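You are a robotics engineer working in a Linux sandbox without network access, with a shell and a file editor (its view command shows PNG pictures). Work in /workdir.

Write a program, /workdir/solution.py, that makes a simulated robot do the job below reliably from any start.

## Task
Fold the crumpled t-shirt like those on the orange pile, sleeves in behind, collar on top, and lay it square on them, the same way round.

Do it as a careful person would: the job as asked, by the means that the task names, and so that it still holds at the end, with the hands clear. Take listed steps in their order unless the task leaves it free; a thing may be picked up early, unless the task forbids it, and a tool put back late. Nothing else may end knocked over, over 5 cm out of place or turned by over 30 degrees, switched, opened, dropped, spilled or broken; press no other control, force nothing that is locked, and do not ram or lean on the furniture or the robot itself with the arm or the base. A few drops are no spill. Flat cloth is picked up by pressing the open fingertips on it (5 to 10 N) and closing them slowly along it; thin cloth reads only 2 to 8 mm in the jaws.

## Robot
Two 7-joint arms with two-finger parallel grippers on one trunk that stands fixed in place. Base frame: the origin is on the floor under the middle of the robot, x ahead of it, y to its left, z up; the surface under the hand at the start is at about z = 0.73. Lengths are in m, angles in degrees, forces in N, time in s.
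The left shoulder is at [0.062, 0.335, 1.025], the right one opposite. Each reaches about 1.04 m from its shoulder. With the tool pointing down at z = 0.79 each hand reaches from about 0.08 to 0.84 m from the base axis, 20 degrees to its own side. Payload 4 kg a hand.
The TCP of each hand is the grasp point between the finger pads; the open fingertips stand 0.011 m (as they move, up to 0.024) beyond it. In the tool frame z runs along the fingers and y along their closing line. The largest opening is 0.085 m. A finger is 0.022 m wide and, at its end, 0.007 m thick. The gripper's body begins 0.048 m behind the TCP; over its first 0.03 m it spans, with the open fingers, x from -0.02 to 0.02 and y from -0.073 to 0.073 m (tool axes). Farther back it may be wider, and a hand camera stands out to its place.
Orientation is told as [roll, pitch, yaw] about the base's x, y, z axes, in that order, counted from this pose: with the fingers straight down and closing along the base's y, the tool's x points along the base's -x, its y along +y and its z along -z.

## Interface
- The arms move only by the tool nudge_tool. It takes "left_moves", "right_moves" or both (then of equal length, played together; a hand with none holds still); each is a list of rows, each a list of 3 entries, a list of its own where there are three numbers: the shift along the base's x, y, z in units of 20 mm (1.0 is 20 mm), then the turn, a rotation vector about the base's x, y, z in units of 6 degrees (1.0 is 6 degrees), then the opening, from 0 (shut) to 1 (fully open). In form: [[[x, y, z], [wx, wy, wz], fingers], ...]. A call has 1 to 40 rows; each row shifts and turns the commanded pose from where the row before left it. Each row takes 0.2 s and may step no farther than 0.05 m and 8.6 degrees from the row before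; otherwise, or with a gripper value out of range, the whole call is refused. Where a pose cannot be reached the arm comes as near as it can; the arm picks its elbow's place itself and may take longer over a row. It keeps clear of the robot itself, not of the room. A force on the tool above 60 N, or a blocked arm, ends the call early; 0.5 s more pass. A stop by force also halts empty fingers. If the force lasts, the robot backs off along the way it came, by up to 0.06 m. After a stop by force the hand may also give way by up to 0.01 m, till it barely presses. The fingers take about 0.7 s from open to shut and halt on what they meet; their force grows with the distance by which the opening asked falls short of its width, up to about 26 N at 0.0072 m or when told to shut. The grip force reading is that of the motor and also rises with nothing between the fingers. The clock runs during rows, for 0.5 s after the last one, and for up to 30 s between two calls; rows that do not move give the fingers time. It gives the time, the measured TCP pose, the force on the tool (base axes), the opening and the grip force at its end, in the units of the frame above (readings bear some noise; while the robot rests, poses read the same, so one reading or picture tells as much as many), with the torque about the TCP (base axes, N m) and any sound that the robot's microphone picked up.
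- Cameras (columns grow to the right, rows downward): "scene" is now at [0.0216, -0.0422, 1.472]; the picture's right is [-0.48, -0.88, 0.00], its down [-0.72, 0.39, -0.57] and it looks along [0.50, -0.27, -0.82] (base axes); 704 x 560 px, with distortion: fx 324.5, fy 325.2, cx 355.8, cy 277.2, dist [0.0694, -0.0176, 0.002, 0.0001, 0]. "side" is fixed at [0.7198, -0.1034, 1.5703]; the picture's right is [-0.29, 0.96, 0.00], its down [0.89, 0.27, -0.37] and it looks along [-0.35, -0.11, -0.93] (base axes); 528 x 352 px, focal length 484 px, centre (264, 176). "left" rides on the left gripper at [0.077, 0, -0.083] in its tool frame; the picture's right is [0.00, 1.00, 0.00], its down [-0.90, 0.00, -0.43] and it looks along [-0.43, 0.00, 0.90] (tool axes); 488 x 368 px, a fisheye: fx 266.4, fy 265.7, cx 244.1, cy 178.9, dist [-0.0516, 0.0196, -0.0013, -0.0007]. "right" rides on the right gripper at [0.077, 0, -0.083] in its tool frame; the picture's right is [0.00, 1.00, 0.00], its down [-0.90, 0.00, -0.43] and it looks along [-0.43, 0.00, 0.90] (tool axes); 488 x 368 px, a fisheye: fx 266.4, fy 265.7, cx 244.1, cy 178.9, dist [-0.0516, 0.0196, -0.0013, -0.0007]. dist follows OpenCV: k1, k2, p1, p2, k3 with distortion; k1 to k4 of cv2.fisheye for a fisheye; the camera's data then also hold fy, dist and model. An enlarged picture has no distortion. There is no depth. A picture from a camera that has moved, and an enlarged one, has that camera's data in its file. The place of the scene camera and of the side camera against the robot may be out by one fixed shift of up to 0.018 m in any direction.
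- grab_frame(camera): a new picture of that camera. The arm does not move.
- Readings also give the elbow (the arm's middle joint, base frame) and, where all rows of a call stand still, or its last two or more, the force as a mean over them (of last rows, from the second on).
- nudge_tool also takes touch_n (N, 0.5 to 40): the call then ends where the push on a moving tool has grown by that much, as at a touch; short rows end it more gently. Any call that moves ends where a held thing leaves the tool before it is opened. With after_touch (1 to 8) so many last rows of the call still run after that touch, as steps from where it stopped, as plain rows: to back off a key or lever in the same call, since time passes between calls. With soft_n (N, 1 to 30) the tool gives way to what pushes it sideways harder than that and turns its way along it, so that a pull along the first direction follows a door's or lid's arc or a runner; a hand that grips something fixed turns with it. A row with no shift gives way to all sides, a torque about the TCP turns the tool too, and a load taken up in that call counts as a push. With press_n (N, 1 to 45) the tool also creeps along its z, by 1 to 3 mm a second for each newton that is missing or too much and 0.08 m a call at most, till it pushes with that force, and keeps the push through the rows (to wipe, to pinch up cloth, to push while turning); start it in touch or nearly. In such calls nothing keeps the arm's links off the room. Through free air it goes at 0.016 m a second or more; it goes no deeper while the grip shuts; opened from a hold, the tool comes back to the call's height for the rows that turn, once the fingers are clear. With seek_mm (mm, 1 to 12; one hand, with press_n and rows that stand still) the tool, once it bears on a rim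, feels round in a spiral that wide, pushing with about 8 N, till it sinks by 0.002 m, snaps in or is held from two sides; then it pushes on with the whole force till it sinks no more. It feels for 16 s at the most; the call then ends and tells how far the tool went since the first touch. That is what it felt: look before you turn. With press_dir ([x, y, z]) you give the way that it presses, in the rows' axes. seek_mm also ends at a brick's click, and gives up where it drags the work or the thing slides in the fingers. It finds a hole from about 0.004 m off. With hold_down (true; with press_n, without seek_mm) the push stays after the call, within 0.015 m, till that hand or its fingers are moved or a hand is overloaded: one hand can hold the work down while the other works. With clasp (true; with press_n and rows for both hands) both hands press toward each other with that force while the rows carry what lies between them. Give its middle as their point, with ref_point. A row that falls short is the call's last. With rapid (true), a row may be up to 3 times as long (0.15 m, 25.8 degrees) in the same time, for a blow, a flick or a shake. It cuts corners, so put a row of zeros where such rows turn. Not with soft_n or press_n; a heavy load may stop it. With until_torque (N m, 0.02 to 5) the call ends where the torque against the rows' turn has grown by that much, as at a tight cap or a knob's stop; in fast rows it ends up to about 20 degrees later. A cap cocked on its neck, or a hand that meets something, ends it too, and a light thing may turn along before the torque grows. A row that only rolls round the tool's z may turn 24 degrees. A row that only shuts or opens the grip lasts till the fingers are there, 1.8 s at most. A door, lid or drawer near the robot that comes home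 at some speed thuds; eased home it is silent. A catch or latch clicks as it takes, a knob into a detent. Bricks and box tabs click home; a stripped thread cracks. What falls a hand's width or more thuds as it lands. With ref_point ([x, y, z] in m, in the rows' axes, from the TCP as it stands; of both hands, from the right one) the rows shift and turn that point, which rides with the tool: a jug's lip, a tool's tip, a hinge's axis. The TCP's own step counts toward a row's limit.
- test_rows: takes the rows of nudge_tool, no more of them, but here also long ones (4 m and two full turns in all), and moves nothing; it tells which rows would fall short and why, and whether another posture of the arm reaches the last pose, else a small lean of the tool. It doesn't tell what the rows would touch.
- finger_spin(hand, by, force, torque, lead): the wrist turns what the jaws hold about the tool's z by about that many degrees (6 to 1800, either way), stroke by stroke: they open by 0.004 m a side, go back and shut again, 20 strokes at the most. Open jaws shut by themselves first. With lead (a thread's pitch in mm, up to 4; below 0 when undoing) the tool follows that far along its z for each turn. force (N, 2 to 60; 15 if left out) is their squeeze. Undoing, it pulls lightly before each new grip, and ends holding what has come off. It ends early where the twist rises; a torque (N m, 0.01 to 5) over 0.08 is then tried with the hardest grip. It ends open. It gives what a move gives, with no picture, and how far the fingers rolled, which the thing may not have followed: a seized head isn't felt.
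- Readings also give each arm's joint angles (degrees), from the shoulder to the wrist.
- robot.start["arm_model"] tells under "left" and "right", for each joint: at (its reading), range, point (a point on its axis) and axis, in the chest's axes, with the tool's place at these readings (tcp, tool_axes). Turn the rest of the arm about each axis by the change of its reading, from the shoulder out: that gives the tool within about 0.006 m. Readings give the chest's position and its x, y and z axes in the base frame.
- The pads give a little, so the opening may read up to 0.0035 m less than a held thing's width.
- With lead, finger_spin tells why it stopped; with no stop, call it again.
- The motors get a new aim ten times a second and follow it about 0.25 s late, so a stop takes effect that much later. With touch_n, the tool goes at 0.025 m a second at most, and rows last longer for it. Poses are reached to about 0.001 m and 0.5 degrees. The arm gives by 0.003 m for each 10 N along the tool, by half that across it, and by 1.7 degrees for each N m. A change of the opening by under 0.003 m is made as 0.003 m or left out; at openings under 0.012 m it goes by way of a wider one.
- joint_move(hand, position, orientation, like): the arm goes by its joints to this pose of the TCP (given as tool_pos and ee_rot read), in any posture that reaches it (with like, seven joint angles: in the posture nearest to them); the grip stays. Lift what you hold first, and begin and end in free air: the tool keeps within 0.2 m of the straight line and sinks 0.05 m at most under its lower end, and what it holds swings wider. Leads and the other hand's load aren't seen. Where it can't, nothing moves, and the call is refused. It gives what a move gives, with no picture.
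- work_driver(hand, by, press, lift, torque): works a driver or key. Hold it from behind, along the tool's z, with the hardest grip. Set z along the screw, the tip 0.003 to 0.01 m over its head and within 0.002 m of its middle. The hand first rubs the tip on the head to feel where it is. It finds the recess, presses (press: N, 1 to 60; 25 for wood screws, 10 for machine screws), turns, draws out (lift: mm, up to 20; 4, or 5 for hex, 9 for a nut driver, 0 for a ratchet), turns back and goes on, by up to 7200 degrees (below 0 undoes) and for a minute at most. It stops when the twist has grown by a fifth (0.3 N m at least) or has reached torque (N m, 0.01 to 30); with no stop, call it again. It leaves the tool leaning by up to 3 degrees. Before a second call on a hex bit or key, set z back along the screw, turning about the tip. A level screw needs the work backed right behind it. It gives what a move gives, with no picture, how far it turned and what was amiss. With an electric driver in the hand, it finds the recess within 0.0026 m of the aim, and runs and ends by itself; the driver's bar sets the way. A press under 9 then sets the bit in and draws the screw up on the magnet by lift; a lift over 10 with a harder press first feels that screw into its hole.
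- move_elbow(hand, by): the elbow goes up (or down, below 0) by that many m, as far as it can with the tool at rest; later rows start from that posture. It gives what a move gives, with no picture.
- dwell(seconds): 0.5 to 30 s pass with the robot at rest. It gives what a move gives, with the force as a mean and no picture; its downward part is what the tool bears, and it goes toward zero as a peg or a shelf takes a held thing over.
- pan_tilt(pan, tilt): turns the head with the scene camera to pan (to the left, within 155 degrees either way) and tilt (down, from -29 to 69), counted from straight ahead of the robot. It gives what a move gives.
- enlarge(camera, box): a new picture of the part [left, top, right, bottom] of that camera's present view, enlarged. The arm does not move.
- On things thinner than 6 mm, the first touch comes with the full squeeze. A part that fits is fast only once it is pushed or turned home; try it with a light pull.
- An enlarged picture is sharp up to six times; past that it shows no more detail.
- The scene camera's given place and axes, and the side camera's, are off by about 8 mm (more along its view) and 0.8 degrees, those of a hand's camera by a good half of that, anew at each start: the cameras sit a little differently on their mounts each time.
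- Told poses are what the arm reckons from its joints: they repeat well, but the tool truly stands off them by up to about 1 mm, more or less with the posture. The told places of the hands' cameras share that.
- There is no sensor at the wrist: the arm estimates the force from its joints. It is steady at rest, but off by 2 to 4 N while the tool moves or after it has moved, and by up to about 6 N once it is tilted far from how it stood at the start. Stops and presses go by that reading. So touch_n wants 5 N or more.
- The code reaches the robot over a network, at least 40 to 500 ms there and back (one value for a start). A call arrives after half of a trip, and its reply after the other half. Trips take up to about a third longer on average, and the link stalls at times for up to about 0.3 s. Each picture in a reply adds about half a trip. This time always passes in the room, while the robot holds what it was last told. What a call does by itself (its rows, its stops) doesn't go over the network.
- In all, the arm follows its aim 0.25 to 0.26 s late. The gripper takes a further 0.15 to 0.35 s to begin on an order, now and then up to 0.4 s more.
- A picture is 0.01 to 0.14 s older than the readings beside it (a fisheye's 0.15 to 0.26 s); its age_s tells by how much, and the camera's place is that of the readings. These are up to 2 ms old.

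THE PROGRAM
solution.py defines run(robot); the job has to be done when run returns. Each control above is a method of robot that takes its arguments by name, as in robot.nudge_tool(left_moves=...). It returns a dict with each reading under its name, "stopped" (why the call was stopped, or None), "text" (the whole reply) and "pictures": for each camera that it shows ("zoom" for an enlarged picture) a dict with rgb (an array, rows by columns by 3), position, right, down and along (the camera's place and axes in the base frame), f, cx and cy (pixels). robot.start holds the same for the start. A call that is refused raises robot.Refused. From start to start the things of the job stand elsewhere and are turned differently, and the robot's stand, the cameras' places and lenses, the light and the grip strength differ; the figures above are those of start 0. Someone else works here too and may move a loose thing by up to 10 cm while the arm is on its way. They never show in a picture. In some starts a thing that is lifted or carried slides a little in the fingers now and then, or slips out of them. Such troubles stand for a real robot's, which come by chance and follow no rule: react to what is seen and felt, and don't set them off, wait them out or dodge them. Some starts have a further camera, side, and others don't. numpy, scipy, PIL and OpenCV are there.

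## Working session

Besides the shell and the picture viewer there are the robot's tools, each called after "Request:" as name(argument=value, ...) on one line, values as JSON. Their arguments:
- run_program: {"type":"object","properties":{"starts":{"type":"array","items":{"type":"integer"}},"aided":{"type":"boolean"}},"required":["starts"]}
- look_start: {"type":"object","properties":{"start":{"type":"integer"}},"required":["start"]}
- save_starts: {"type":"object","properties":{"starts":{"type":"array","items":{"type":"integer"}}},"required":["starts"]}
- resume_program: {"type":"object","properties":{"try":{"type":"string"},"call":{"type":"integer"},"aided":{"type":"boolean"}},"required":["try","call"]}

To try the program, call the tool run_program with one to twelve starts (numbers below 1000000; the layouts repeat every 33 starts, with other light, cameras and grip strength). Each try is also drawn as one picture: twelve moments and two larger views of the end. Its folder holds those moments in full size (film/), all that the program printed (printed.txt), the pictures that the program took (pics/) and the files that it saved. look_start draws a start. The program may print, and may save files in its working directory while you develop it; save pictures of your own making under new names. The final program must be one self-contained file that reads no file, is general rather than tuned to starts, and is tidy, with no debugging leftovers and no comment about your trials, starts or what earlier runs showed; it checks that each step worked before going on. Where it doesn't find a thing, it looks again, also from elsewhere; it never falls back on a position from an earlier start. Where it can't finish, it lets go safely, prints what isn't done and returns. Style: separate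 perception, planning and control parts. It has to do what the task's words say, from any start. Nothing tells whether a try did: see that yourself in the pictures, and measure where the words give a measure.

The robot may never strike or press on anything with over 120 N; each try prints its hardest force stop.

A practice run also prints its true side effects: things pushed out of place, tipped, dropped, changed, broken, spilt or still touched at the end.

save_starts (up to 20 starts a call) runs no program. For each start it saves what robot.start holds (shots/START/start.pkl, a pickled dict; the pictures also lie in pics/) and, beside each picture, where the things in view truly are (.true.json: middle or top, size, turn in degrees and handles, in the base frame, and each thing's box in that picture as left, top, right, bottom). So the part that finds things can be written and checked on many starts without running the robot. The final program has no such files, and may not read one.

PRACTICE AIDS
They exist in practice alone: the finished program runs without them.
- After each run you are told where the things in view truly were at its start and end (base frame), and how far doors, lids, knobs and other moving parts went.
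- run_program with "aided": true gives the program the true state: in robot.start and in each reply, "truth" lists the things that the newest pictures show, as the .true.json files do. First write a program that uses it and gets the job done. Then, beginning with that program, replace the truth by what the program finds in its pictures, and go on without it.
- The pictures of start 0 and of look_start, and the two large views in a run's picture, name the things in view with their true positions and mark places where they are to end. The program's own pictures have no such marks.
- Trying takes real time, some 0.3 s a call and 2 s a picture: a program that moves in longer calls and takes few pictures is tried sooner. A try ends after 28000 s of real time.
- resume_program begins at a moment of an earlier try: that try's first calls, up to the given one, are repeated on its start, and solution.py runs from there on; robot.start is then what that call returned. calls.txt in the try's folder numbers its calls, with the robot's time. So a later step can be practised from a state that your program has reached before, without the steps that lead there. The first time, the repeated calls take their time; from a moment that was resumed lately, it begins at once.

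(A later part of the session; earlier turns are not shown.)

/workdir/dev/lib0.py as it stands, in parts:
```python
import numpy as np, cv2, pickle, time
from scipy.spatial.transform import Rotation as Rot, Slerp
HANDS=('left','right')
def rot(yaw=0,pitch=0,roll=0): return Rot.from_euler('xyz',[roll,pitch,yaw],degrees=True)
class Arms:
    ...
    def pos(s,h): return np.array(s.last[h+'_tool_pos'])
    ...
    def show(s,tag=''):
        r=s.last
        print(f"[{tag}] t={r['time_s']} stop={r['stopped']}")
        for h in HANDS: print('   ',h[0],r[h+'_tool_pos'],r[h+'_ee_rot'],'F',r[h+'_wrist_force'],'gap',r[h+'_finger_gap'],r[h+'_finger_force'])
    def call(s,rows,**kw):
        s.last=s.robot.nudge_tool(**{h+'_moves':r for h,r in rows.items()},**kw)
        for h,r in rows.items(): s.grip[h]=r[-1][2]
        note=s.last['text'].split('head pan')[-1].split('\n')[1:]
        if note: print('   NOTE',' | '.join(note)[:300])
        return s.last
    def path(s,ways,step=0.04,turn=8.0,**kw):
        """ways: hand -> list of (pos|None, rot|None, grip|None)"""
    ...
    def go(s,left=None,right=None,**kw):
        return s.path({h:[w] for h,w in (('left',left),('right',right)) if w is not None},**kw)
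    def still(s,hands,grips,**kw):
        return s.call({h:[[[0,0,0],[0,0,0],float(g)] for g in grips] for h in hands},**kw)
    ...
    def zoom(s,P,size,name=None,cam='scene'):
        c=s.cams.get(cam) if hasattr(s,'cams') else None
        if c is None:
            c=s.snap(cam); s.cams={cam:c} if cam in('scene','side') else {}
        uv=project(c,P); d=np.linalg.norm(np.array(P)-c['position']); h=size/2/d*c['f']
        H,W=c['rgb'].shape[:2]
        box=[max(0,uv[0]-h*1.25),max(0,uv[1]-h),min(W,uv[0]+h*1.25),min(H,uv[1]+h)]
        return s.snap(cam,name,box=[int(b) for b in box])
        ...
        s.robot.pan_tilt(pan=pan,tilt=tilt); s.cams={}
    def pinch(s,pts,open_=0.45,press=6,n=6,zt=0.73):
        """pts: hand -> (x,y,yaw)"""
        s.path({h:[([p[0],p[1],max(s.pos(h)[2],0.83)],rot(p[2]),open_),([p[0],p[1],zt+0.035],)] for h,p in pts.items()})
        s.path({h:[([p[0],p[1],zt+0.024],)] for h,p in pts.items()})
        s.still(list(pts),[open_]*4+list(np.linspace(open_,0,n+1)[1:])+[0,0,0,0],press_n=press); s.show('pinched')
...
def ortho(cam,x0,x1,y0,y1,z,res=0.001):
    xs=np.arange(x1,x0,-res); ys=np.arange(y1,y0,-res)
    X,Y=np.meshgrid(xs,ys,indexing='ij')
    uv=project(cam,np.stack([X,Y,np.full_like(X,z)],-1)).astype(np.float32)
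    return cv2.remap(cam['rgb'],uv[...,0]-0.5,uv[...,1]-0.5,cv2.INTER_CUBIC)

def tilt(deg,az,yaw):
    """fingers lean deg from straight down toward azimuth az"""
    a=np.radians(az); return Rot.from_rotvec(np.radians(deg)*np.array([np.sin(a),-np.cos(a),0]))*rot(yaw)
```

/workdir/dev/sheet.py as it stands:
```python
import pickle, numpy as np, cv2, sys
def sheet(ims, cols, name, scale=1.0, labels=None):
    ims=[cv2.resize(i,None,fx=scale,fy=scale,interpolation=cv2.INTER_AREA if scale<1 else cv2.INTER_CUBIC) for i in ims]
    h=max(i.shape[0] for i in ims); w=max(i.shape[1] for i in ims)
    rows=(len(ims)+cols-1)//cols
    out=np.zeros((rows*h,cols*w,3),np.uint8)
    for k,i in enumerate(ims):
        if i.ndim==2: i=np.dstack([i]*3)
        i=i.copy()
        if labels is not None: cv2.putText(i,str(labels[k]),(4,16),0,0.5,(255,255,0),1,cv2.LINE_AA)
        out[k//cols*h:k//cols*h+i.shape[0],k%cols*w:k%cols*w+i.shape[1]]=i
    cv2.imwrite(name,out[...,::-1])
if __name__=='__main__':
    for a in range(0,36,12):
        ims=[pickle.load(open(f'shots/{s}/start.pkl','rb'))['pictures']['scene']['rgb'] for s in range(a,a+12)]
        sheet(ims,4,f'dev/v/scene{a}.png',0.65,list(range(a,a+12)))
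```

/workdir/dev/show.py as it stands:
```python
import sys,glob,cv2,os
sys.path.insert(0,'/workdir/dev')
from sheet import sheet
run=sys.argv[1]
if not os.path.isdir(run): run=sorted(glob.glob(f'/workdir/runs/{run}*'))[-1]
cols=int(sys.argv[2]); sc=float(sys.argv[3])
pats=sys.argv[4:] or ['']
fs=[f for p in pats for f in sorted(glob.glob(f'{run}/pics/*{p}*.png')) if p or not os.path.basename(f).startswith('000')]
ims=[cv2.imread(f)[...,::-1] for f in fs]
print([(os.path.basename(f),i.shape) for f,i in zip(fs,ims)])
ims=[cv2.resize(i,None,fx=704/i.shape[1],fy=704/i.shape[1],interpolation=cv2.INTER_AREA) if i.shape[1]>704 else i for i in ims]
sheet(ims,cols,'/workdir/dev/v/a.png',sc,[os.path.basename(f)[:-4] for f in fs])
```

```bash
cd /workdir; python3 dev/show.py 006 3 0.7; cat runs/006*/calls.txt | tail -22
```

```text
[('026_zoom.png', (563, 704, 3)), ('030_scene.png', (560, 704, 3)), ('031_zoom.png', (563, 704, 3)), ('032_left.png', (368, 488, 3)), ('034_left.png', (368, 488, 3)), ('037_left.png', (368, 488, 3)), ('039_zoom.png', (563, 704, 3))]
10 20.6 s enlarge
11 23.4 s nudge_tool
12 23.7 s enlarge
13 26.1 s nudge_tool
14 26.4 s enlarge
15 28.8 s nudge_tool
16 29.0 s enlarge
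17 31.5 s nudge_tool
18 31.7 s enlarge
19 34.2 s nudge_tool
20 34.5 s enlarge
21 35.7 s nudge_tool
22 40.7 s nudge_tool
23 41.0 s grab_frame
24 41.3 s enlarge
25 41.7 s grab_frame
26 44.4 s nudge_tool
27 44.6 s grab_frame
28 52.4 s nudge_tool
29 52.6 s grab_frame
30 55.0 s nudge_tool
31 55.3 s enlarge
```

View /workdir/dev/v/a.png

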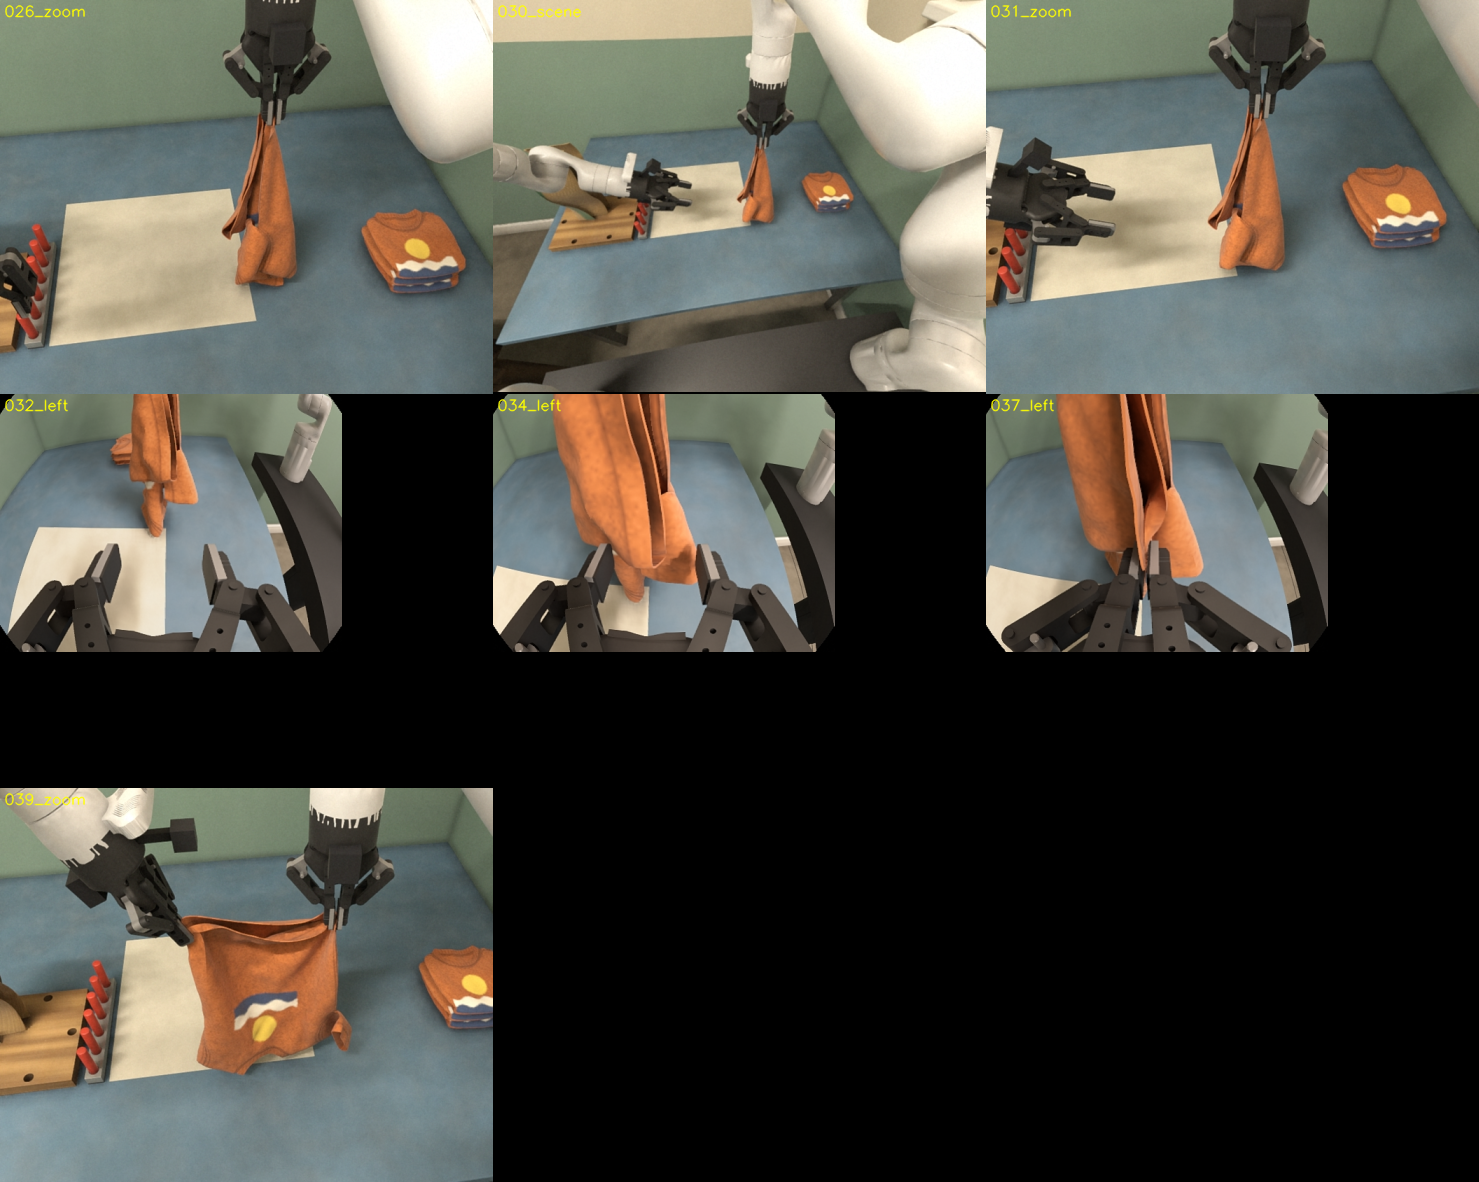

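```bash
cd /workdir && cat >> dev/lib0.py <<'E'
def survey(A,name,c=(0.52,0.0),size=0.5):
    p=A.zoom([c[0],c[1],0.73],size,name)
    cv2.imwrite(name+'_o.png',ortho(p,c[0]-0.27,c[0]+0.27,c[1]-0.3,c[1]+0.3,0.733)[...,::-1])
def park(A):
    A.go(left=([0.36,0.30,1.0],rot(90),1),right=([0.40,-0.36,1.0],rot(170),1))
E
cat > dev/e1.py <<'E'
def run(robot):
    A=Arms(robot)
    t0=time.time()
    A.go(left=([0.5,0.095,1.08],),right=([0.5,-0.12,1.085],)); A.show('a')
    A.go(left=([0.66,0.095,1.09],),right=([0.66,-0.12,1.095],)); A.show('a')
    A.zoom([0.66,-0.0,0.93],0.55)
    arc=[(0.63,1.03),(0.57,0.94),(0.49,0.85),(0.41,0.79),(0.36,0.765),(0.33,0.762)]
    A.path({'left':[([x,0.095,z],) for x,z in arc],'right':[([x,-0.12,z],) for x,z in arc]},step=0.03); A.show('laid')
    A.still(HANDS,[0.4]); 
    A.go(left=([0.32,0.11,0.85],),right=([0.32,-0.13,0.85],))
    park(A)
    survey(A,'flat',(0.5,0))
    print(time.time()-t0)
E
cat dev/lib0.py dev/e1.py > solution.py
```

```text
(no output)
```

Request:
resume_program(try="006_start0", call=31, aided=true)

```text
start 0: the program ran to its end; ended at 71 s after 9 calls; force stops 0; side effects: none; picture: runs/007_start0/film.png
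truly, at the start (base frame, m): crumpled t-shirt middle [0.604, -0.153, 0.75], its own corners (two of the hem, then the upper outer ends) [[0.652, -0.257, 0.732], [0.564, -0.174, 0.731], [0.611, -0.087, 0.731], [0.682, -0.17, 0.737]], the middle of its top edge [0.62, -0.197, 0.742], 27% lying open; folded orange t-shirt middle [0.61, -0.436, 0.78], turned -90.0 degrees; folded orange t-shirt middle [0.615, -0.432, 0.76], turned -89.0 degrees; red peg middle [0.52, 0.287, 0.774], turned -90.0 degrees; red peg middle [0.56, 0.287, 0.774], turned -90.0 degrees; folded orange t-shirt middle [0.608, -0.44, 0.74], turned -91.0 degrees; red peg middle [0.6, 0.287, 0.774], turned -90.0 degrees; red peg middle [0.64, 0.287, 0.774], turned -90.0 degrees; red peg middle [0.68, 0.287, 0.774], turned -90.0 degrees; red peg middle [0.72, 0.287, 0.774], turned -90.0 degrees
truly, at the end (base frame, m): crumpled t-shirt middle [0.472, -0.021, 0.738], its own corners (two of the hem, then the upper outer ends) [[0.309, -0.115, 0.732], [0.296, 0.084, 0.74], [0.578, 0.048, 0.74], [0.523, -0.136, 0.731]], the middle of its top edge [0.616, -0.004, 0.732], 75% lying open; red peg middle [0.52, 0.287, 0.774], turned -90.0 degrees; red peg middle [0.56, 0.287, 0.774], turned -90.0 degrees; folded orange t-shirt middle [0.61, -0.436, 0.78], turned -90.0 degrees; folded orange t-shirt middle [0.615, -0.432, 0.76], turned -89.0 degrees; red peg middle [0.6, 0.287, 0.774], turned -90.0 degrees; folded orange t-shirt middle [0.608, -0.44, 0.74], turned -91.0 degrees; red peg middle [0.64, 0.287, 0.774], turned -90.0 degrees; red peg middle [0.68, 0.287, 0.774], turned -90.0 degrees; red peg middle [0.72, 0.287, 0.774], turned -90.0 degrees
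[a] t=56.3 stop=None
    l [0.5003, 0.095, 1.0805] [0.2, 24.9, 90.2] F [-0.1, -1.9, -1.3] gap 0.0027 15.9
    r [0.4998, -0.1198, 1.0857] [-0.1, -0.1, 170.4] F [-0.6, 0.5, 0.8] gap 0.0034 25.5
[a] t=58.3 stop=None
    l [0.6598, 0.0949, 1.0892] [0.3, 24.9, 90.2] F [-1.6, -1.0, -0.9] gap 0.0027 15.5
    r [0.6528, -0.1192, 1.0945] [-0.2, -0.1, 170.5] F [-0.8, 1.3, 1.4] gap 0.0034 25.8
   truth [[0.637, -0.116, 1.074], [0.658, 0.086, 1.083], [0.708, 0.054, 0.824], [0.608, -0.141, 0.806]] neck [0.669, -0.007, 0.76] top 1.103 open 0.15 {}
   truth [[0.637, -0.116, 1.074], [0.658, 0.086, 1.083], [0.707, 0.066, 0.823], [0.607, -0.138, 0.806]] neck [0.662, -0.007, 0.761] top 1.103 open 0.16 {}
[laid] t=64.7 stop=None
    l [0.3303, 0.0949, 0.7629] [0.2, 24.9, 90.2] F [0.7, -0.9, -1.5] gap 0.0027 16.1
    r [0.3303, -0.1209, 0.7619] [-0.2, -0.1, 170.2] F [0.2, 0.4, 2.1] gap 0.0034 25.6
   truth [[0.309, -0.115, 0.732], [0.296, 0.084, 0.74], [0.578, 0.048, 0.74], [0.523, -0.136, 0.731]] neck [0.616, -0.004, 0.732] top 0.763 open 0.75 {}
45.18717432022095
```

```bash
cd /workdir; cp runs/007_start0/flat_o.png runs/007_start0/pics/099_o.png; python3 dev/show.py 007 3 0.9 zoom _o; cat runs/007*/calls.txt | tail -3
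```

```text
[('041_zoom.png', (563, 704, 3)), ('046_zoom.png', (563, 704, 3)), ('053_zoom.png', (563, 704, 3)), ('099_o.png', (540, 600, 3))]
38 67.7 s nudge_tool
39 70.2 s nudge_tool
40 70.4 s enlarge
```

View /workdir/dev/v/a.png

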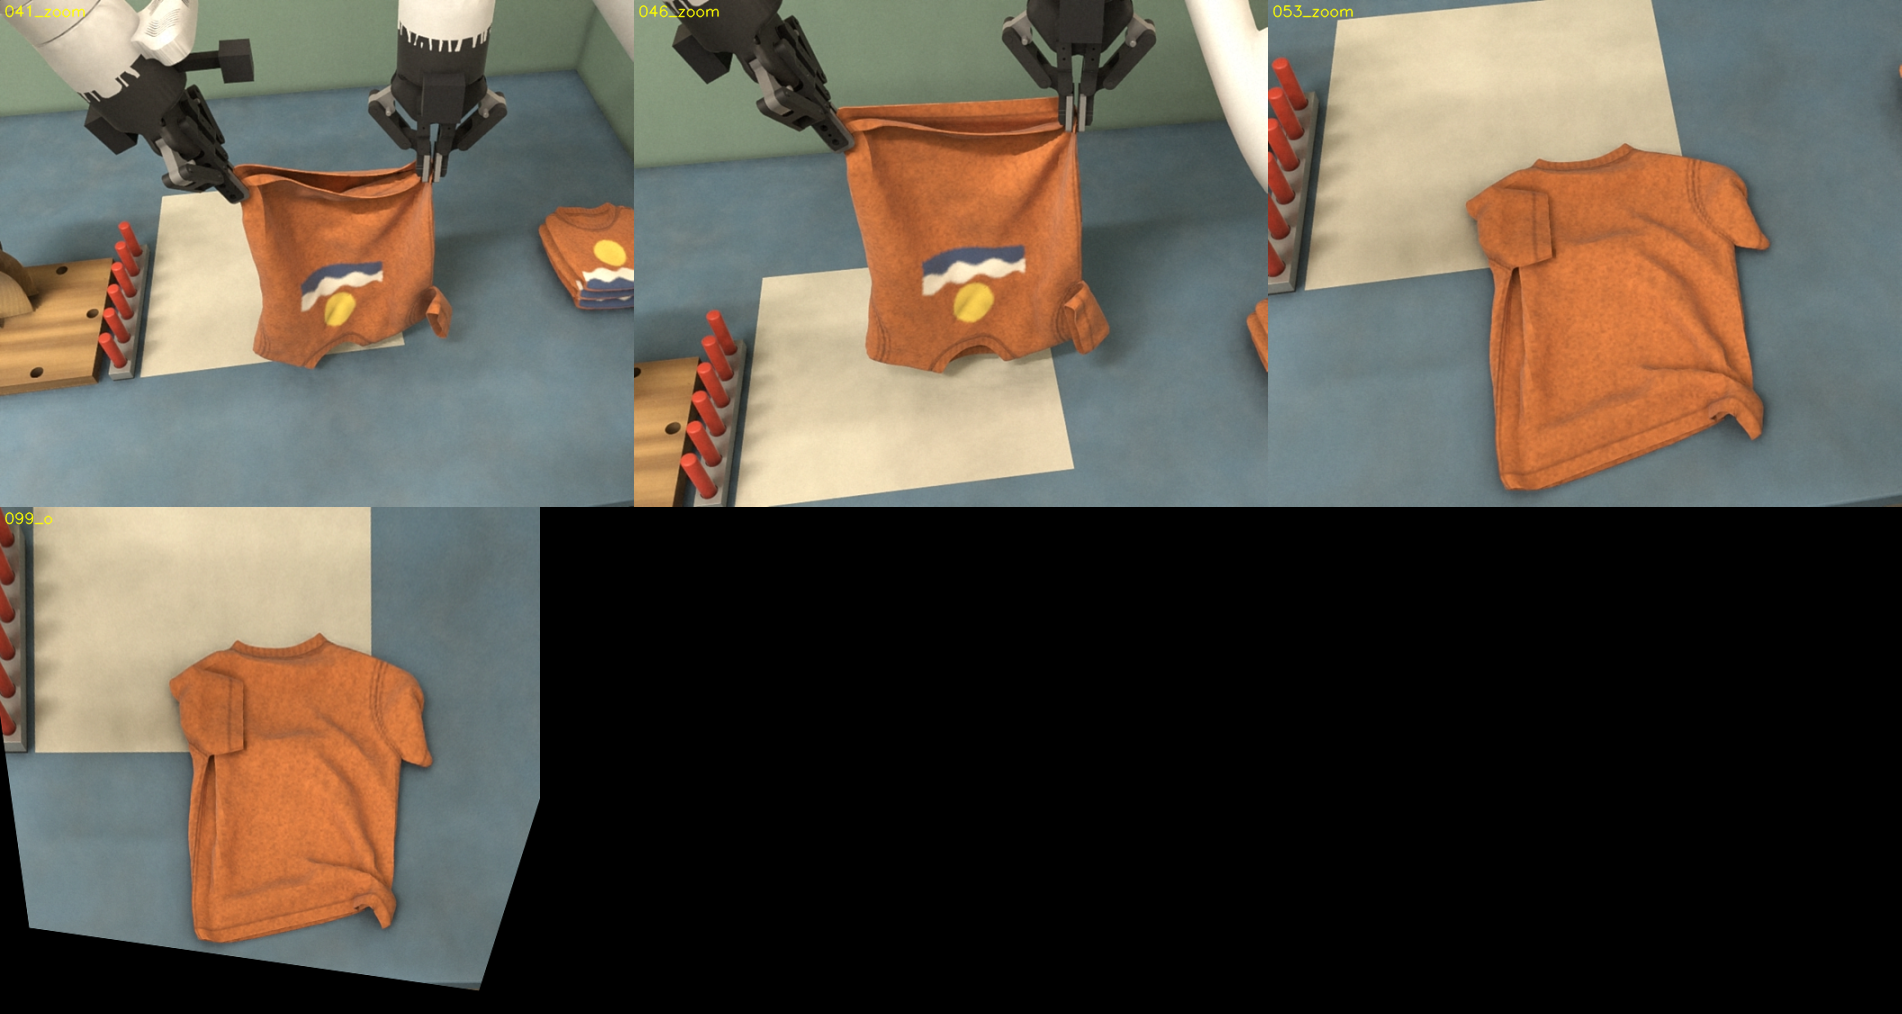

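```bash
cd /workdir && cat >> dev/lib0.py <<'E'
def grid(im,x1,y1,res=0.001):
    im=im.copy(); H,W=im.shape[:2]
    for k in range(-30,30):
        v=k*0.05; r=int(round((x1-v)/res)); c=int(round((y1-v)/res))
        if 0<=r<H: cv2.putText(im,f'{v:.2f}',(2,r+4),0,0.4,(255,255,0),1); im[r,40::6]=(255,255,255)
        if 0<=c<W: cv2.putText(im,f'{v:.2f}',(c-16,12),0,0.4,(255,255,0),1); im[16::6,c]=(255,255,255)
    return im
def survey(A,name,c=(0.52,0.0),size=0.5):
    p=dict(A.zoom([c[0],c[1],0.73],size,name)); p['position']=p['position']+np.array([0.004,0.008,0])
    cv2.imwrite('o_'+name+'.png',grid(ortho(p,c[0]-0.25,c[0]+0.25,c[1]-0.28,c[1]+0.28,0.733,0.0008),c[0]+0.25,c[1]+0.28,0.0008)[...,::-1])
E
cat > dev/show.py <<'E'
import sys,glob,cv2,os
sys.path.insert(0,'/workdir/dev')
from sheet import sheet
run=sys.argv[1]
runs=[run] if os.path.isdir(run) else sorted(glob.glob(f'/workdir/runs/{run}*'))
cols=int(sys.argv[2]); sc=float(sys.argv[3])
pats=sys.argv[4:] or ['']
fs=[]
for run in runs:
  for p in pats:
    if p.startswith('o_'): fs+=sorted(glob.glob(f'{run}/{p}*.png'))
    else: fs+=[f for f in sorted(glob.glob(f'{run}/pics/*{p}*.png')) if p or not os.path.basename(f).startswith('000')]
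ims=[cv2.imread(f)[...,::-1] for f in fs]
ims=[cv2.resize(i,None,fx=704/i.shape[1],fy=704/i.shape[1],interpolation=cv2.INTER_AREA) if i.shape[1]>704 else i for i in ims]
sheet(ims,cols,'/workdir/dev/v/a.png',sc,[('' if len(runs)==1 else f.split('_start')[1].split('/')[0]+':')+os.path.basename(f)[:-4] for f in fs])
E
cat > dev/e1.py <<'E'
def run(robot):
    A=Arms(robot)
    t0=time.time()
    A.go(left=([0.55,0.10,1.16],),right=([0.55,-0.12,1.165],)); A.show('a')
    def shake(ds):
        rows=[[(np.array(d)/0.02).tolist(),[0,0,0],0.0] for d in ds]
        A.call({'left':rows,'right':rows},rapid=True); A.show('shaken'); A.zoom([0.55,0,0.98],0.5)
    shake([[0,0,-0.07],[0,0,0.09],[0,0,-0.09],[0,0,0.09],[0,0,-0.09],[0,0,0.09],[0,0,-0.02]])
    shake([[-0.1,0,0],[0.14,0,0],[-0.14,0,0],[0.14,0,0],[-0.14,0,0],[0.14,0,0],[-0.04,0,0]])
    A.go(left=([0.68,0.10,1.07],tilt(25,-45,90)),right=([0.68,-0.12,1.075],tilt(20,0,170))); A.show('a')
    arc=[(0.65,1.0,25),(0.59,0.92,30),(0.51,0.84,40),(0.43,0.78,45),(0.38,0.755,45),(0.33,0.752,45)]
    A.path({'left':[([x,0.10,z],tilt(a,-30,90)) for x,z,a in arc],'right':[([x,-0.12,z],tilt(a,0,170)) for x,z,a in arc]},step=0.03); A.show('laid')
    A.zoom([0.48,0,0.75],0.5)
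    A.still(HANDS,[0.3]); 
    A.go(left=([0.30,0.11,0.80],),right=([0.30,-0.13,0.80],))
    park(A)
    survey(A,'flat',(0.5,0))
    print(time.time()-t0)
E
cat dev/lib0.py dev/e1.py > solution.py
```

```text
(no output)
```

Request:
resume_program(try="006_start0", call=31, aided=true)

```text
start 0: the program ran to its end; ended at 92 s after 13 calls; force stops 0; side effects: none; picture: runs/008_start0/film.png
truly, at the start (base frame, m): crumpled t-shirt middle [0.604, -0.153, 0.75], its own corners (two of the hem, then the upper outer ends) [[0.652, -0.257, 0.732], [0.564, -0.174, 0.731], [0.611, -0.087, 0.731], [0.682, -0.17, 0.737]], the middle of its top edge [0.62, -0.197, 0.742], 27% lying open; folded orange t-shirt middle [0.61, -0.436, 0.78], turned -90.0 degrees; folded orange t-shirt middle [0.615, -0.432, 0.76], turned -89.0 degrees; red peg middle [0.52, 0.287, 0.774], turned -90.0 degrees; red peg middle [0.56, 0.287, 0.774], turned -90.0 degrees; folded orange t-shirt middle [0.608, -0.44, 0.74], turned -91.0 degrees; red peg middle [0.6, 0.287, 0.774], turned -90.0 degrees; red peg middle [0.64, 0.287, 0.774], turned -90.0 degrees; red peg middle [0.68, 0.287, 0.774], turned -90.0 degrees; red peg middle [0.72, 0.287, 0.774], turned -90.0 degrees
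truly, at the end (base frame, m): crumpled t-shirt middle [0.587, -0.025, 0.742], its own corners (two of the hem, then the upper outer ends) [[0.417, -0.146, 0.732], [0.457, 0.058, 0.754], [0.709, 0.041, 0.756], [0.649, -0.161, 0.731]], the middle of its top edge [0.702, 0.003, 0.732], 72% lying open; red peg middle [0.52, 0.287, 0.774], turned -90.0 degrees; red peg middle [0.56, 0.287, 0.774], turned -90.0 degrees; red peg middle [0.6, 0.287, 0.774], turned -90.0 degrees; red peg middle [0.64, 0.287, 0.774], turned -90.0 degrees; red peg middle [0.68, 0.287, 0.774], turned -90.0 degrees; red peg middle [0.72, 0.287, 0.774], turned -90.0 degrees; folded orange t-shirt middle [0.615, -0.432, 0.76], turned -89.0 degrees; folded orange t-shirt middle [0.61, -0.436, 0.78], turned -90.0 degrees; folded orange t-shirt middle [0.608, -0.44, 0.74], turned -91.0 degrees
[a] t=56.7 stop=None
    l [0.55, 0.1, 1.1589] [0.3, 24.9, 90.3] F [0.0, -2.3, -0.8] gap 0.0027 15.9
    r [0.5497, -0.12, 1.1658] [-0.1, -0.2, 170.4] F [-0.4, 1.7, -0.1] gap 0.0034 25.5
[shaken] t=60.8 stop=None
    l [0.5497, 0.1002, 1.16] [0.1, 25.0, 90.1] F [-0.2, -0.5, -0.8] gap 0.0027 16.8
    r [0.5496, -0.1198, 1.165] [-0.1, -0.1, 170.4] F [0.3, 0.5, -0.1] gap 0.0034 26.1
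   truth [[0.534, -0.116, 1.145], [0.548, 0.091, 1.154], [0.601, 0.059, 0.895], [0.5, -0.131, 0.878]] neck [0.558, -0.007, 0.832] top 1.174 open 0.15 {}
   truth [[0.535, -0.116, 1.145], [0.548, 0.091, 1.154], [0.604, 0.068, 0.894], [0.499, -0.133, 0.878]] neck [0.559, -0.007, 0.831] top 1.174 open 0.15 {}
[shaken] t=73.8 stop=None
    l [0.5501, 0.1001, 1.1596] [0.0, 25.0, 90.1] F [-1.3, -0.5, 1.5] gap 0.0027 16.1
    r [0.5494, -0.12, 1.1651] [-0.2, 0.1, 170.0] F [0.6, 1.0, 0.8] gap 0.0034 25.7
   truth [[0.534, -0.117, 1.144], [0.549, 0.091, 1.153], [0.582, 0.065, 0.89], [0.48, -0.134, 0.883]] neck [0.536, -0.008, 0.832] top 1.173 open 0.19 {}
[a] t=76.5 stop=None
    l [0.6802, 0.1013, 1.0702] [-18.1, 17.3, 87.0] F [-0.2, -1.4, 0.5] gap 0.0027 16.4
    r [0.6802, -0.1193, 1.0757] [-3.5, 19.4, 169.4] F [-0.4, 1.3, 1.5] gap 0.0034 25.5
[laid] t=82.2 stop=None
    l [0.4488, 0.0994, 0.7944] [-39.8, 20.5, 82.6] F [-1.2, -2.5, -0.5] gap 0.0027 16.4
    r [0.4309, -0.1201, 0.7799] [-9.4, 44.3, 166.4] F [-1.3, 3.1, 4.0] gap 0.0034 26.2
   truth [[0.436, -0.116, 0.755], [0.453, 0.091, 0.789], [0.711, 0.04, 0.753], [0.649, -0.161, 0.731]] neck [0.703, 0.003, 0.732] top 0.804 open 0.66 {}
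   truth [[0.417, -0.146, 0.732], [0.457, 0.058, 0.754], [0.709, 0.041, 0.756], [0.649, -0.161, 0.731]] neck [0.702, 0.003, 0.732] top 0.779 open 0.72 {}
128.16421699523926
```

```bash
cd /workdir; python3 dev/show.py 008 3 0.8 zoom o_; cat runs/008*/calls.txt | tail -3
```

```text
42 89.2 s nudge_tool
43 91.2 s nudge_tool
44 91.5 s enlarge
```

View /workdir/dev/v/a.png

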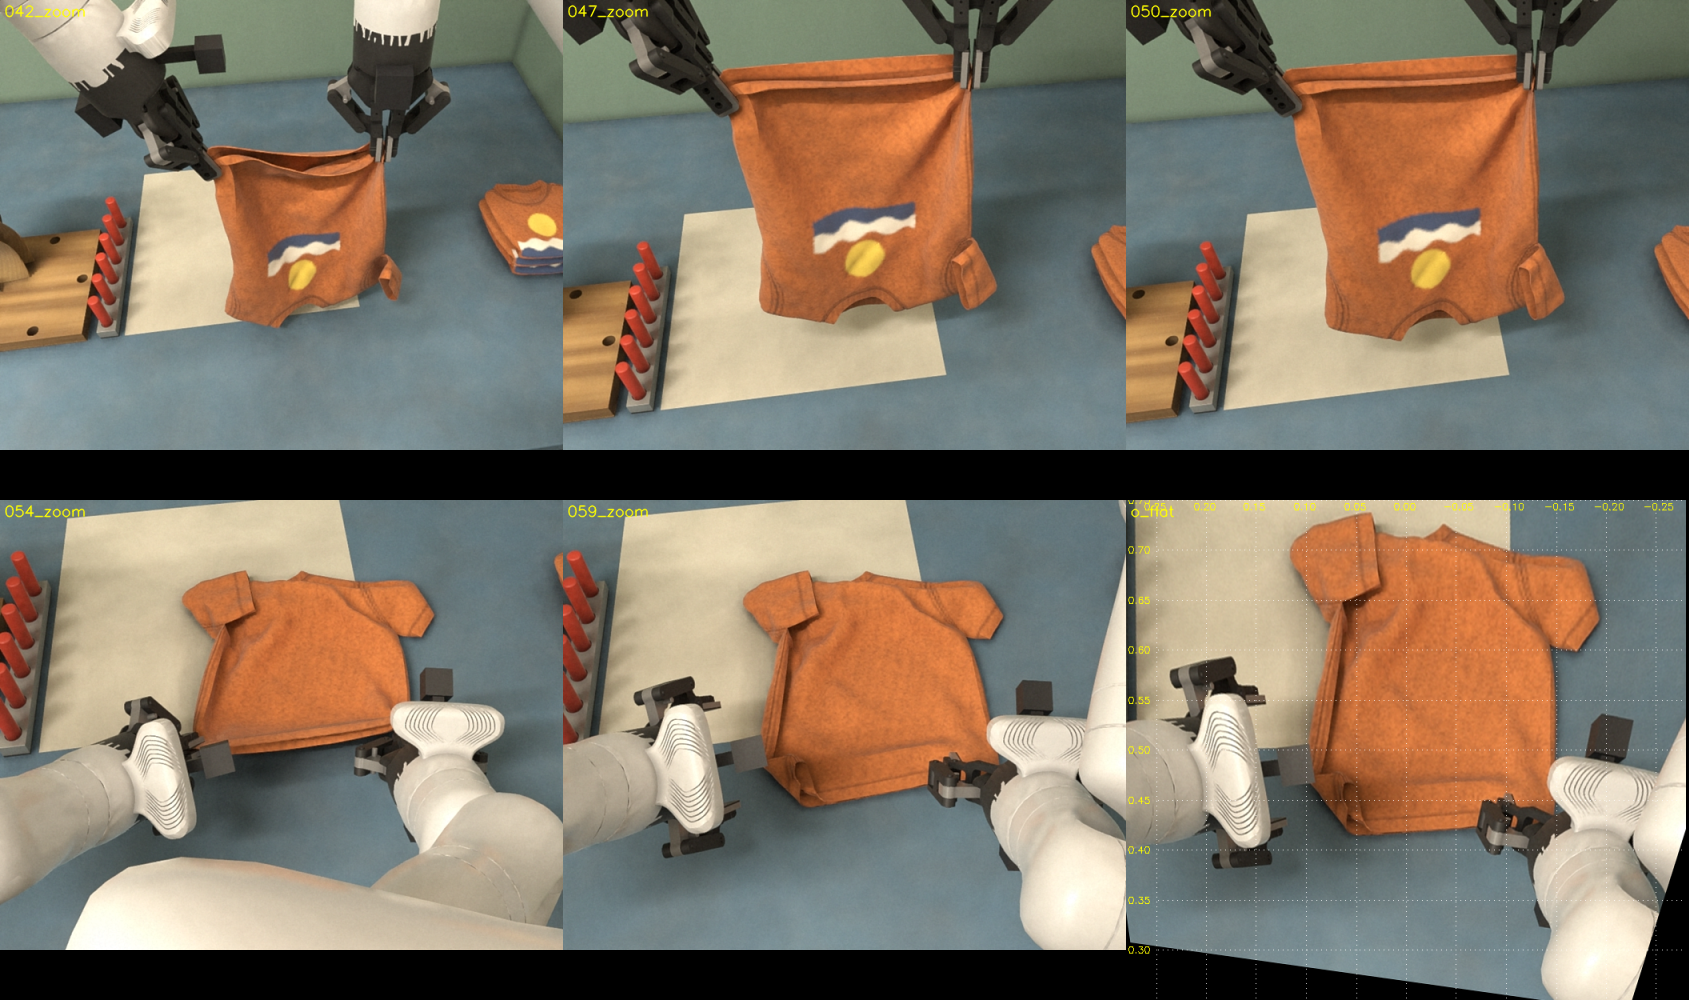

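```bash
cd /workdir && ls runs/008_start0/film runs/008_start0; cat runs/008_start0/calls.txt | tail -14; python3 - <<'E'
import pickle,glob
p,r=pickle.load(open('runs/008_start0/flat.pkl','rb')); print(r['text'])
for s in range(0,33,2):
    d=pickle.load(open(f'shots/{s}/start.pkl','rb'))
    print(s,d['left_tool_pos'],d['left_joint angles'],d['right_tool_pos'],d['right_joint angles'])
E
```

```text
runs/008_start0:
calls.txt
film
film.png
flat.pkl
o_flat.png
pics
printed.txt
solution.py

runs/008_start0/film:
00_55s.png
01_61s.png
02_61s.png
03_61s.png
04_61s.png
05_74s.png
06_74s.png
07_82s.png
08_82s.png
09_89s.png
10_89s.png
11_92s.png
31 55.3 s enlarge
32 56.7 s nudge_tool
33 60.8 s nudge_tool
34 61.0 s grab_frame
35 61.4 s enlarge
36 73.8 s nudge_tool
37 74.1 s enlarge
38 76.5 s nudge_tool
39 82.2 s nudge_tool
40 82.4 s enlarge
41 83.9 s nudge_tool
42 89.2 s nudge_tool
43 91.2 s nudge_tool
44 91.5 s enlarge
3.09 times; it has an f, cx and cy of its own
0 [0.4571, 0.0562, 0.9987] [21.6, 27.3, -20.2, 81.5, 9.6, 72.8, 137.4] [0.457, -0.4299, 1.0431] [31.9, 22.3, 66.2, 91.8, -20.6, 79.4, -143.5]
2 [0.4569, 0.0509, 0.9816] [23.1, 28.3, -18.7, 82.9, 9.3, 70.3, 137.2] [0.4607, -0.4252, 1.024] [24.8, 20.0, 53.3, 93.7, -16.6, 74.7, -148.8]
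4 [0.3761, -0.0076, 1.0138] [31.0, 24.6, -23.9, 83.4, 10.1, 74.1, 124.3] [0.4754, -0.4397, 1.0227] [27.4, 26.2, 63.8, 90.8, -23.9, 78.0, -140.8]
6 [0.3754, 0.0145, 0.9971] [43.9, 21.2, -1.3, 89.4, 0.5, 69.4, 134.7] [0.5233, -0.5412, 0.9987] [1.5, 33.8, 46.0, 77.3, -24.1, 78.8, -135.9]
8 [0.5352, -0.0952, 0.983] [36.8, 51.2, -15.9, 39.7, 12.3, 90.2, 133.1] [0.4544, -0.5692, 1.0448] [-11.6, 22.5, 30.0, 80.9, -11.2, 79.6, -138.4]
10 [0.5333, 0.1089, 0.9991] [6.6, 35.1, -33.7, 72.2, 19.1, 78.0, 140.7] [0.4791, -0.2565, 1.054] [-2.3, 17.3, -16.5, 85.2, 4.9, 78.2, 165.4]
12 [0.3755, 0.0245, 1.0297] [39.6, 19.1, -6.0, 86.4, 2.1, 74.6, 134.2] [0.4994, -0.3794, 1.0389] [36.9, 29.9, 70.5, 86.4, -28.2, 83.5, -145.7]
14 [0.3761, 0.0131, 1.0281] [40.8, 20.4, -5.9, 84.9, 2.2, 74.9, 133.0] [0.529, -0.3912, 1.0591] [29.1, 31.3, 64.0, 77.0, -27.9, 88.2, -147.9]
16 [0.5433, -0.0066, 1.0742] [31.6, 41.7, -9.0, 40.8, 6.0, 97.9, 142.5] [0.4722, -0.4135, 1.0574] [37.1, 28.0, 76.6, 87.9, -27.3, 85.5, -139.9]
18 [0.3744, 0.0363, 1.0491] [24.8, 19.0, -25.4, 84.9, 8.2, 77.9, 129.3] [0.4763, -0.3358, 1.0335] [39.3, 21.2, 57.0, 91.7, -18.1, 77.1, -160.0]
20 [0.4509, 0.0895, 1.0898] [17.3, 21.8, -22.1, 72.9, 8.1, 86.8, 141.6] [0.4757, -0.4085, 1.0827] [28.8, 20.5, 57.8, 83.1, -17.3, 85.8, -151.3]
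22 [0.4379, 0.1386, 1.0869] [11.0, 16.9, -22.0, 80.3, 6.3, 84.1, 147.3] [0.538, -0.3223, 0.9951] [30.3, 30.0, 47.6, 84.6, -22.4, 75.2, -160.8]
24 [0.5328, 0.1077, 1.0255] [8.2, 33.8, -31.5, 68.5, 17.1, 82.1, 142.3] [0.4668, -0.2784, 1.0181] [-6.5, 16.7, -18.0, 93.0, 5.4, 71.1, 167.5]
26 [0.3761, -0.0131, 0.9954] [48.6, 23.7, 2.1, 85.8, -0.8, 70.4, 134.1] [0.4904, -0.5707, 1.0045] [-10.0, 28.6, 31.5, 79.8, -14.9, 75.8, -138.0]
28 [0.3761, -0.0083, 1.0837] [45.6, 20.8, -1.7, 73.7, 0.6, 85.4, 132.7] [0.4817, -0.4325, 1.012] [22.5, 24.2, 53.3, 91.2, -19.9, 74.7, -146.2]
30 [0.5421, 0.0376, 1.0835] [25.9, 37.3, -12.8, 47.5, 7.7, 95.8, 144.7] [0.4455, -0.4409, 1.0897] [35.0, 22.2, 75.3, 86.1, -21.5, 88.1, -140.0]
32 [0.3761, -0.0095, 1.0481] [48.7, 21.5, 2.8, 79.2, -1.0, 79.3, 134.0] [0.3079, -0.3412, 1.0186] [-102.3, -30.5, -62.7, 116.1, -27.2, 80.3, -131.8]
```

View /workdir/runs/008_start0/film.png

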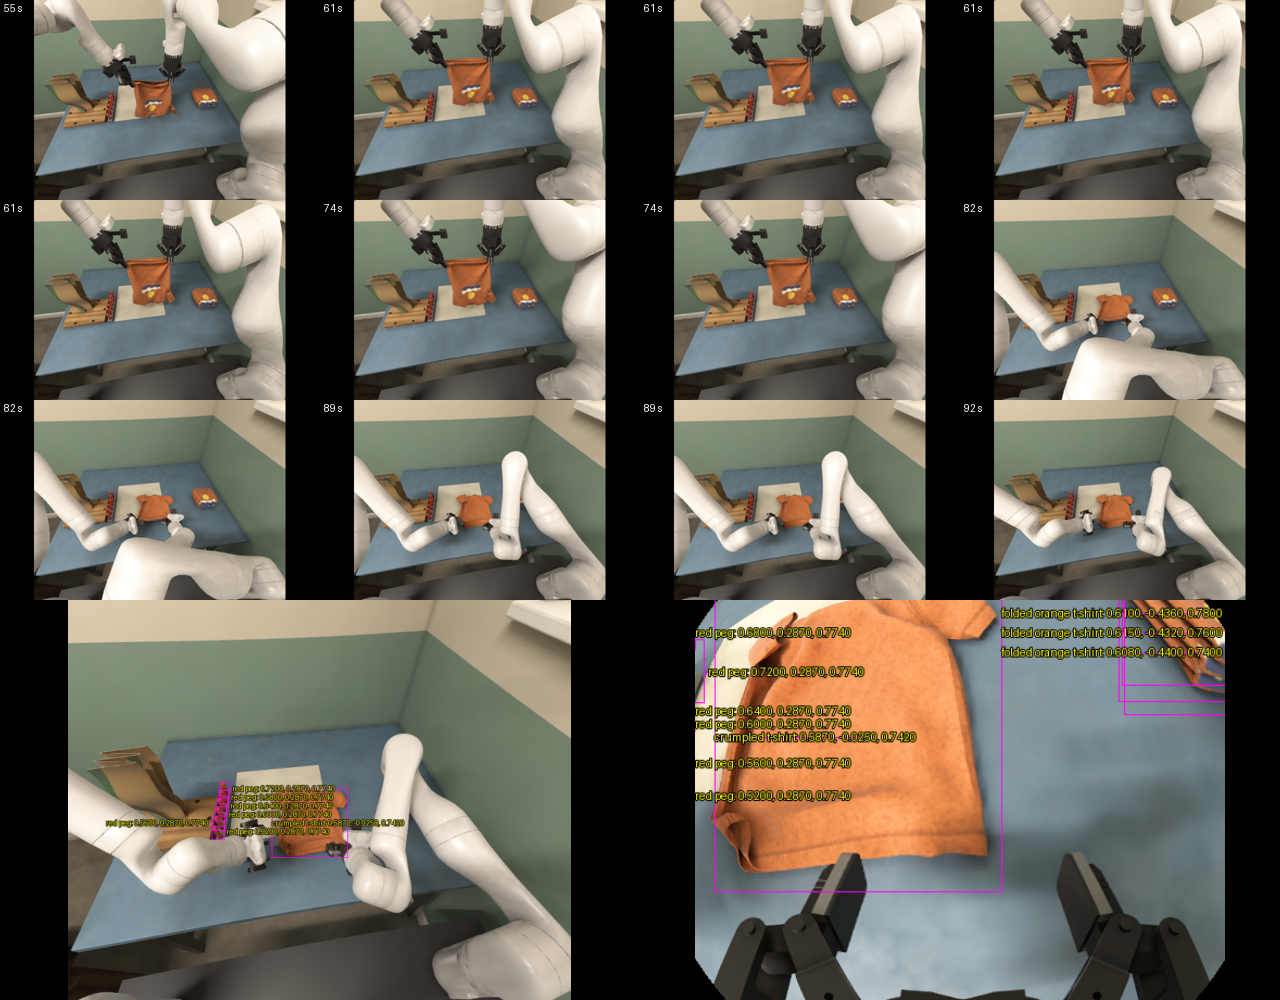

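```bash
cd /workdir && python3 - <<'E'
s=open('dev/lib0.py').read()
i=s.index("    def pinch("); j=s.index("import numpy as np, cv2\ndef project")
s=s[:i]+'''    def pinch(s,pts,open_=0.35,press=6,zt=0.73,safe=0.80):
        """pts: hand -> (x,y,rot)"""
        s.path({h:[([p[0],p[1],max(s.pos(h)[2]-0.1,safe+0.02)],p[2],open_),([p[0],p[1],zt+0.045],),([p[0],p[1],zt+0.027],)] for h,p in pts.items()})
        s.still(list(pts),[open_]*2+[open_/2,0,0],press_n=press); s.show('pinched')
    def carry(s,ways,step=0.025,open_=0.3,up=0.05):
        s.path({h:[(p,) if len(p)==3 and np.isscalar(p[0]) else p for p in w] for h,w in ways.items()},step=step); s.show('carried')
        if open_:
            s.still(list(ways),[open_])
            s.path({h:[(s.pos(h)+[0,0,up],)] for h in ways})
'''+s[j:]
s=s.replace("""        note=s.last['text'].split('head pan')[-1].split('\\n')[1:]
""","""        note=[l for l in s.last['text'].split('\\n') if not l.startswith(('left_','right_','time_s','chest','head pan','left joints allow','right joints allow'))]
""")
s=s.replace("A.go(left=([0.36,0.30,1.0],rot(90),1),right=([0.40,-0.36,1.0],rot(170),1))","A.go(left=([0.36,0.30,0.95],),right=([0.40,-0.36,0.95],))")
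s+='''
def arc(p,q,h,z0=0.755,z1=0.757,n=6):
    p=np.array(p[:2]);q=np.array(q[:2])
    return [[*(p+(q-p)*(1-np.cos(t))/2), z0+(z1-z0)*t/np.pi+h*np.sin(t)] for t in np.linspace(0,np.pi,n+1)[1:]]
'''
open('dev/lib0.py','w').write(s)
E
cat > dev/e1.py <<'E'
def run(robot):
    A=Arms(robot)
    t0=time.time()
    A.pinch({'left':(0.592,0.088,rot(180)),'right':(0.592,-0.108,rot(180))})
    A.carry({'left':[[0.57,0.09,0.82],[0.53,0.095,0.90]],'right':[[0.57,-0.11,0.82],[0.53,-0.115,0.90]]},open_=0)
    A.zoom([0.5,0,0.8],0.45)
    A.carry({'left':[[0.58,0.095,0.82],[0.62,0.095,0.77],[0.66,0.095,0.755]],'right':[[0.58,-0.115,0.82],[0.62,-0.115,0.77],[0.66,-0.115,0.755]]})
    park(A)
    survey(A,'1',(0.5,0))
    print(time.time()-t0)
E
cat dev/lib0.py dev/e1.py > solution.py
```

```text
(no output)
```

Request:
resume_program(try="007_start0", call=40, aided=true)

```text
start 0: the program ran to its end; ended at 97 s after 10 calls; force stops 0; side effects: none; picture: runs/009_start0/film.png
truly, at the start (base frame, m): crumpled t-shirt middle [0.604, -0.153, 0.75], its own corners (two of the hem, then the upper outer ends) [[0.652, -0.257, 0.732], [0.564, -0.174, 0.731], [0.611, -0.087, 0.731], [0.682, -0.17, 0.737]], the middle of its top edge [0.62, -0.197, 0.742], 27% lying open; folded orange t-shirt middle [0.61, -0.436, 0.78], turned -90.0 degrees; folded orange t-shirt middle [0.615, -0.432, 0.76], turned -89.0 degrees; red peg middle [0.52, 0.287, 0.774], turned -90.0 degrees; red peg middle [0.56, 0.287, 0.774], turned -90.0 degrees; folded orange t-shirt middle [0.608, -0.44, 0.74], turned -91.0 degrees; red peg middle [0.6, 0.287, 0.774], turned -90.0 degrees; red peg middle [0.64, 0.287, 0.774], turned -90.0 degrees; red peg middle [0.68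, 0.287, 0.774], turned -90.0 degrees; red peg middle [0.72, 0.287, 0.774], turned -90.0 degrees
truly, at the end (base frame, m): crumpled t-shirt middle [0.533, -0.018, 0.735], its own corners (two of the hem, then the upper outer ends) [[0.366, -0.153, 0.732], [0.355, 0.095, 0.739], [0.592, 0.052, 0.747], [0.606, -0.123, 0.731]], the middle of its top edge [0.687, -0.008, 0.732], 87% lying open; red peg middle [0.52, 0.287, 0.774], turned -90.0 degrees; red peg middle [0.56, 0.287, 0.774], turned -90.0 degrees; folded orange t-shirt middle [0.61, -0.436, 0.78], turned -90.0 degrees; folded orange t-shirt middle [0.615, -0.432, 0.76], turned -89.0 degrees; red peg middle [0.6, 0.287, 0.774], turned -90.0 degrees; folded orange t-shirt middle [0.608, -0.44, 0.74], turned -91.0 degrees; red peg middle [0.64, 0.287, 0.774], turned -90.0 degrees; red peg middle [0.68, 0.287, 0.774], turned -90.0 degrees; red peg middle [0.72, 0.287, 0.774], turned -90.0 degrees
[pinched] t=83.0 stop=None
    l [0.5936, 0.0845, 0.7563] [0.2, 0.3, 179.7] F [-0.2, -2.8, 6.3] gap 0.0046 5.2
    r [0.5927, -0.1049, 0.7558] [-0.3, 0.2, 179.9] F [-1.0, 1.7, 6.2] gap 0.0046 5.2
[carried] t=85.2 stop=None
    l [0.5279, 0.095, 0.8951] [0.2, 0.2, 179.8] F [0.6, -6.8, -0.3] gap 0.0053 6.4
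    r [0.5281, -0.1147, 0.8975] [-0.5, 0.2, 179.9] F [-0.8, 7.2, 0.4] gap 0.0046 4.7
   truth [[0.318, -0.127, 0.732], [0.299, 0.084, 0.74], [0.463, 0.06, 0.856], [0.537, -0.121, 0.773]] neck [0.548, -0.004, 0.869] top 0.886 open 0.6 {}
   truth [[0.318, -0.127, 0.732], [0.299, 0.084, 0.74], [0.463, 0.06, 0.856], [0.538, -0.121, 0.773]] neck [0.548, -0.004, 0.869] top 0.886 open 0.6 {}
[carried] t=88.5 stop=None
    l [0.6595, 0.0937, 0.7568] [0.2, -0.1, 179.8] F [-1.8, -6.1, 1.9] gap 0.0049 6.2
    r [0.6598, -0.114, 0.7564] [-0.3, 0.0, -179.9] F [-2.8, 5.5, 3.0] gap 0.0046 4.8
   truth [[0.366, -0.153, 0.732], [0.355, 0.095, 0.739], [0.592, 0.052, 0.747], [0.606, -0.123, 0.731]] neck [0.687, -0.008, 0.732] top 0.758 open 0.87 {}
89.81487798690796
```

```bash
cd /workdir; python3 dev/show.py 009 4 0.7 zoom o_; cat runs/009*/calls.txt | tail -10
```

```text
41 75.5 s nudge_tool
42 83.0 s nudge_tool
43 85.2 s nudge_tool
44 85.4 s grab_frame
45 85.8 s enlarge
46 88.5 s nudge_tool
47 90.8 s nudge_tool
48 92.7 s nudge_tool
49 96.2 s nudge_tool
50 96.5 s enlarge
```

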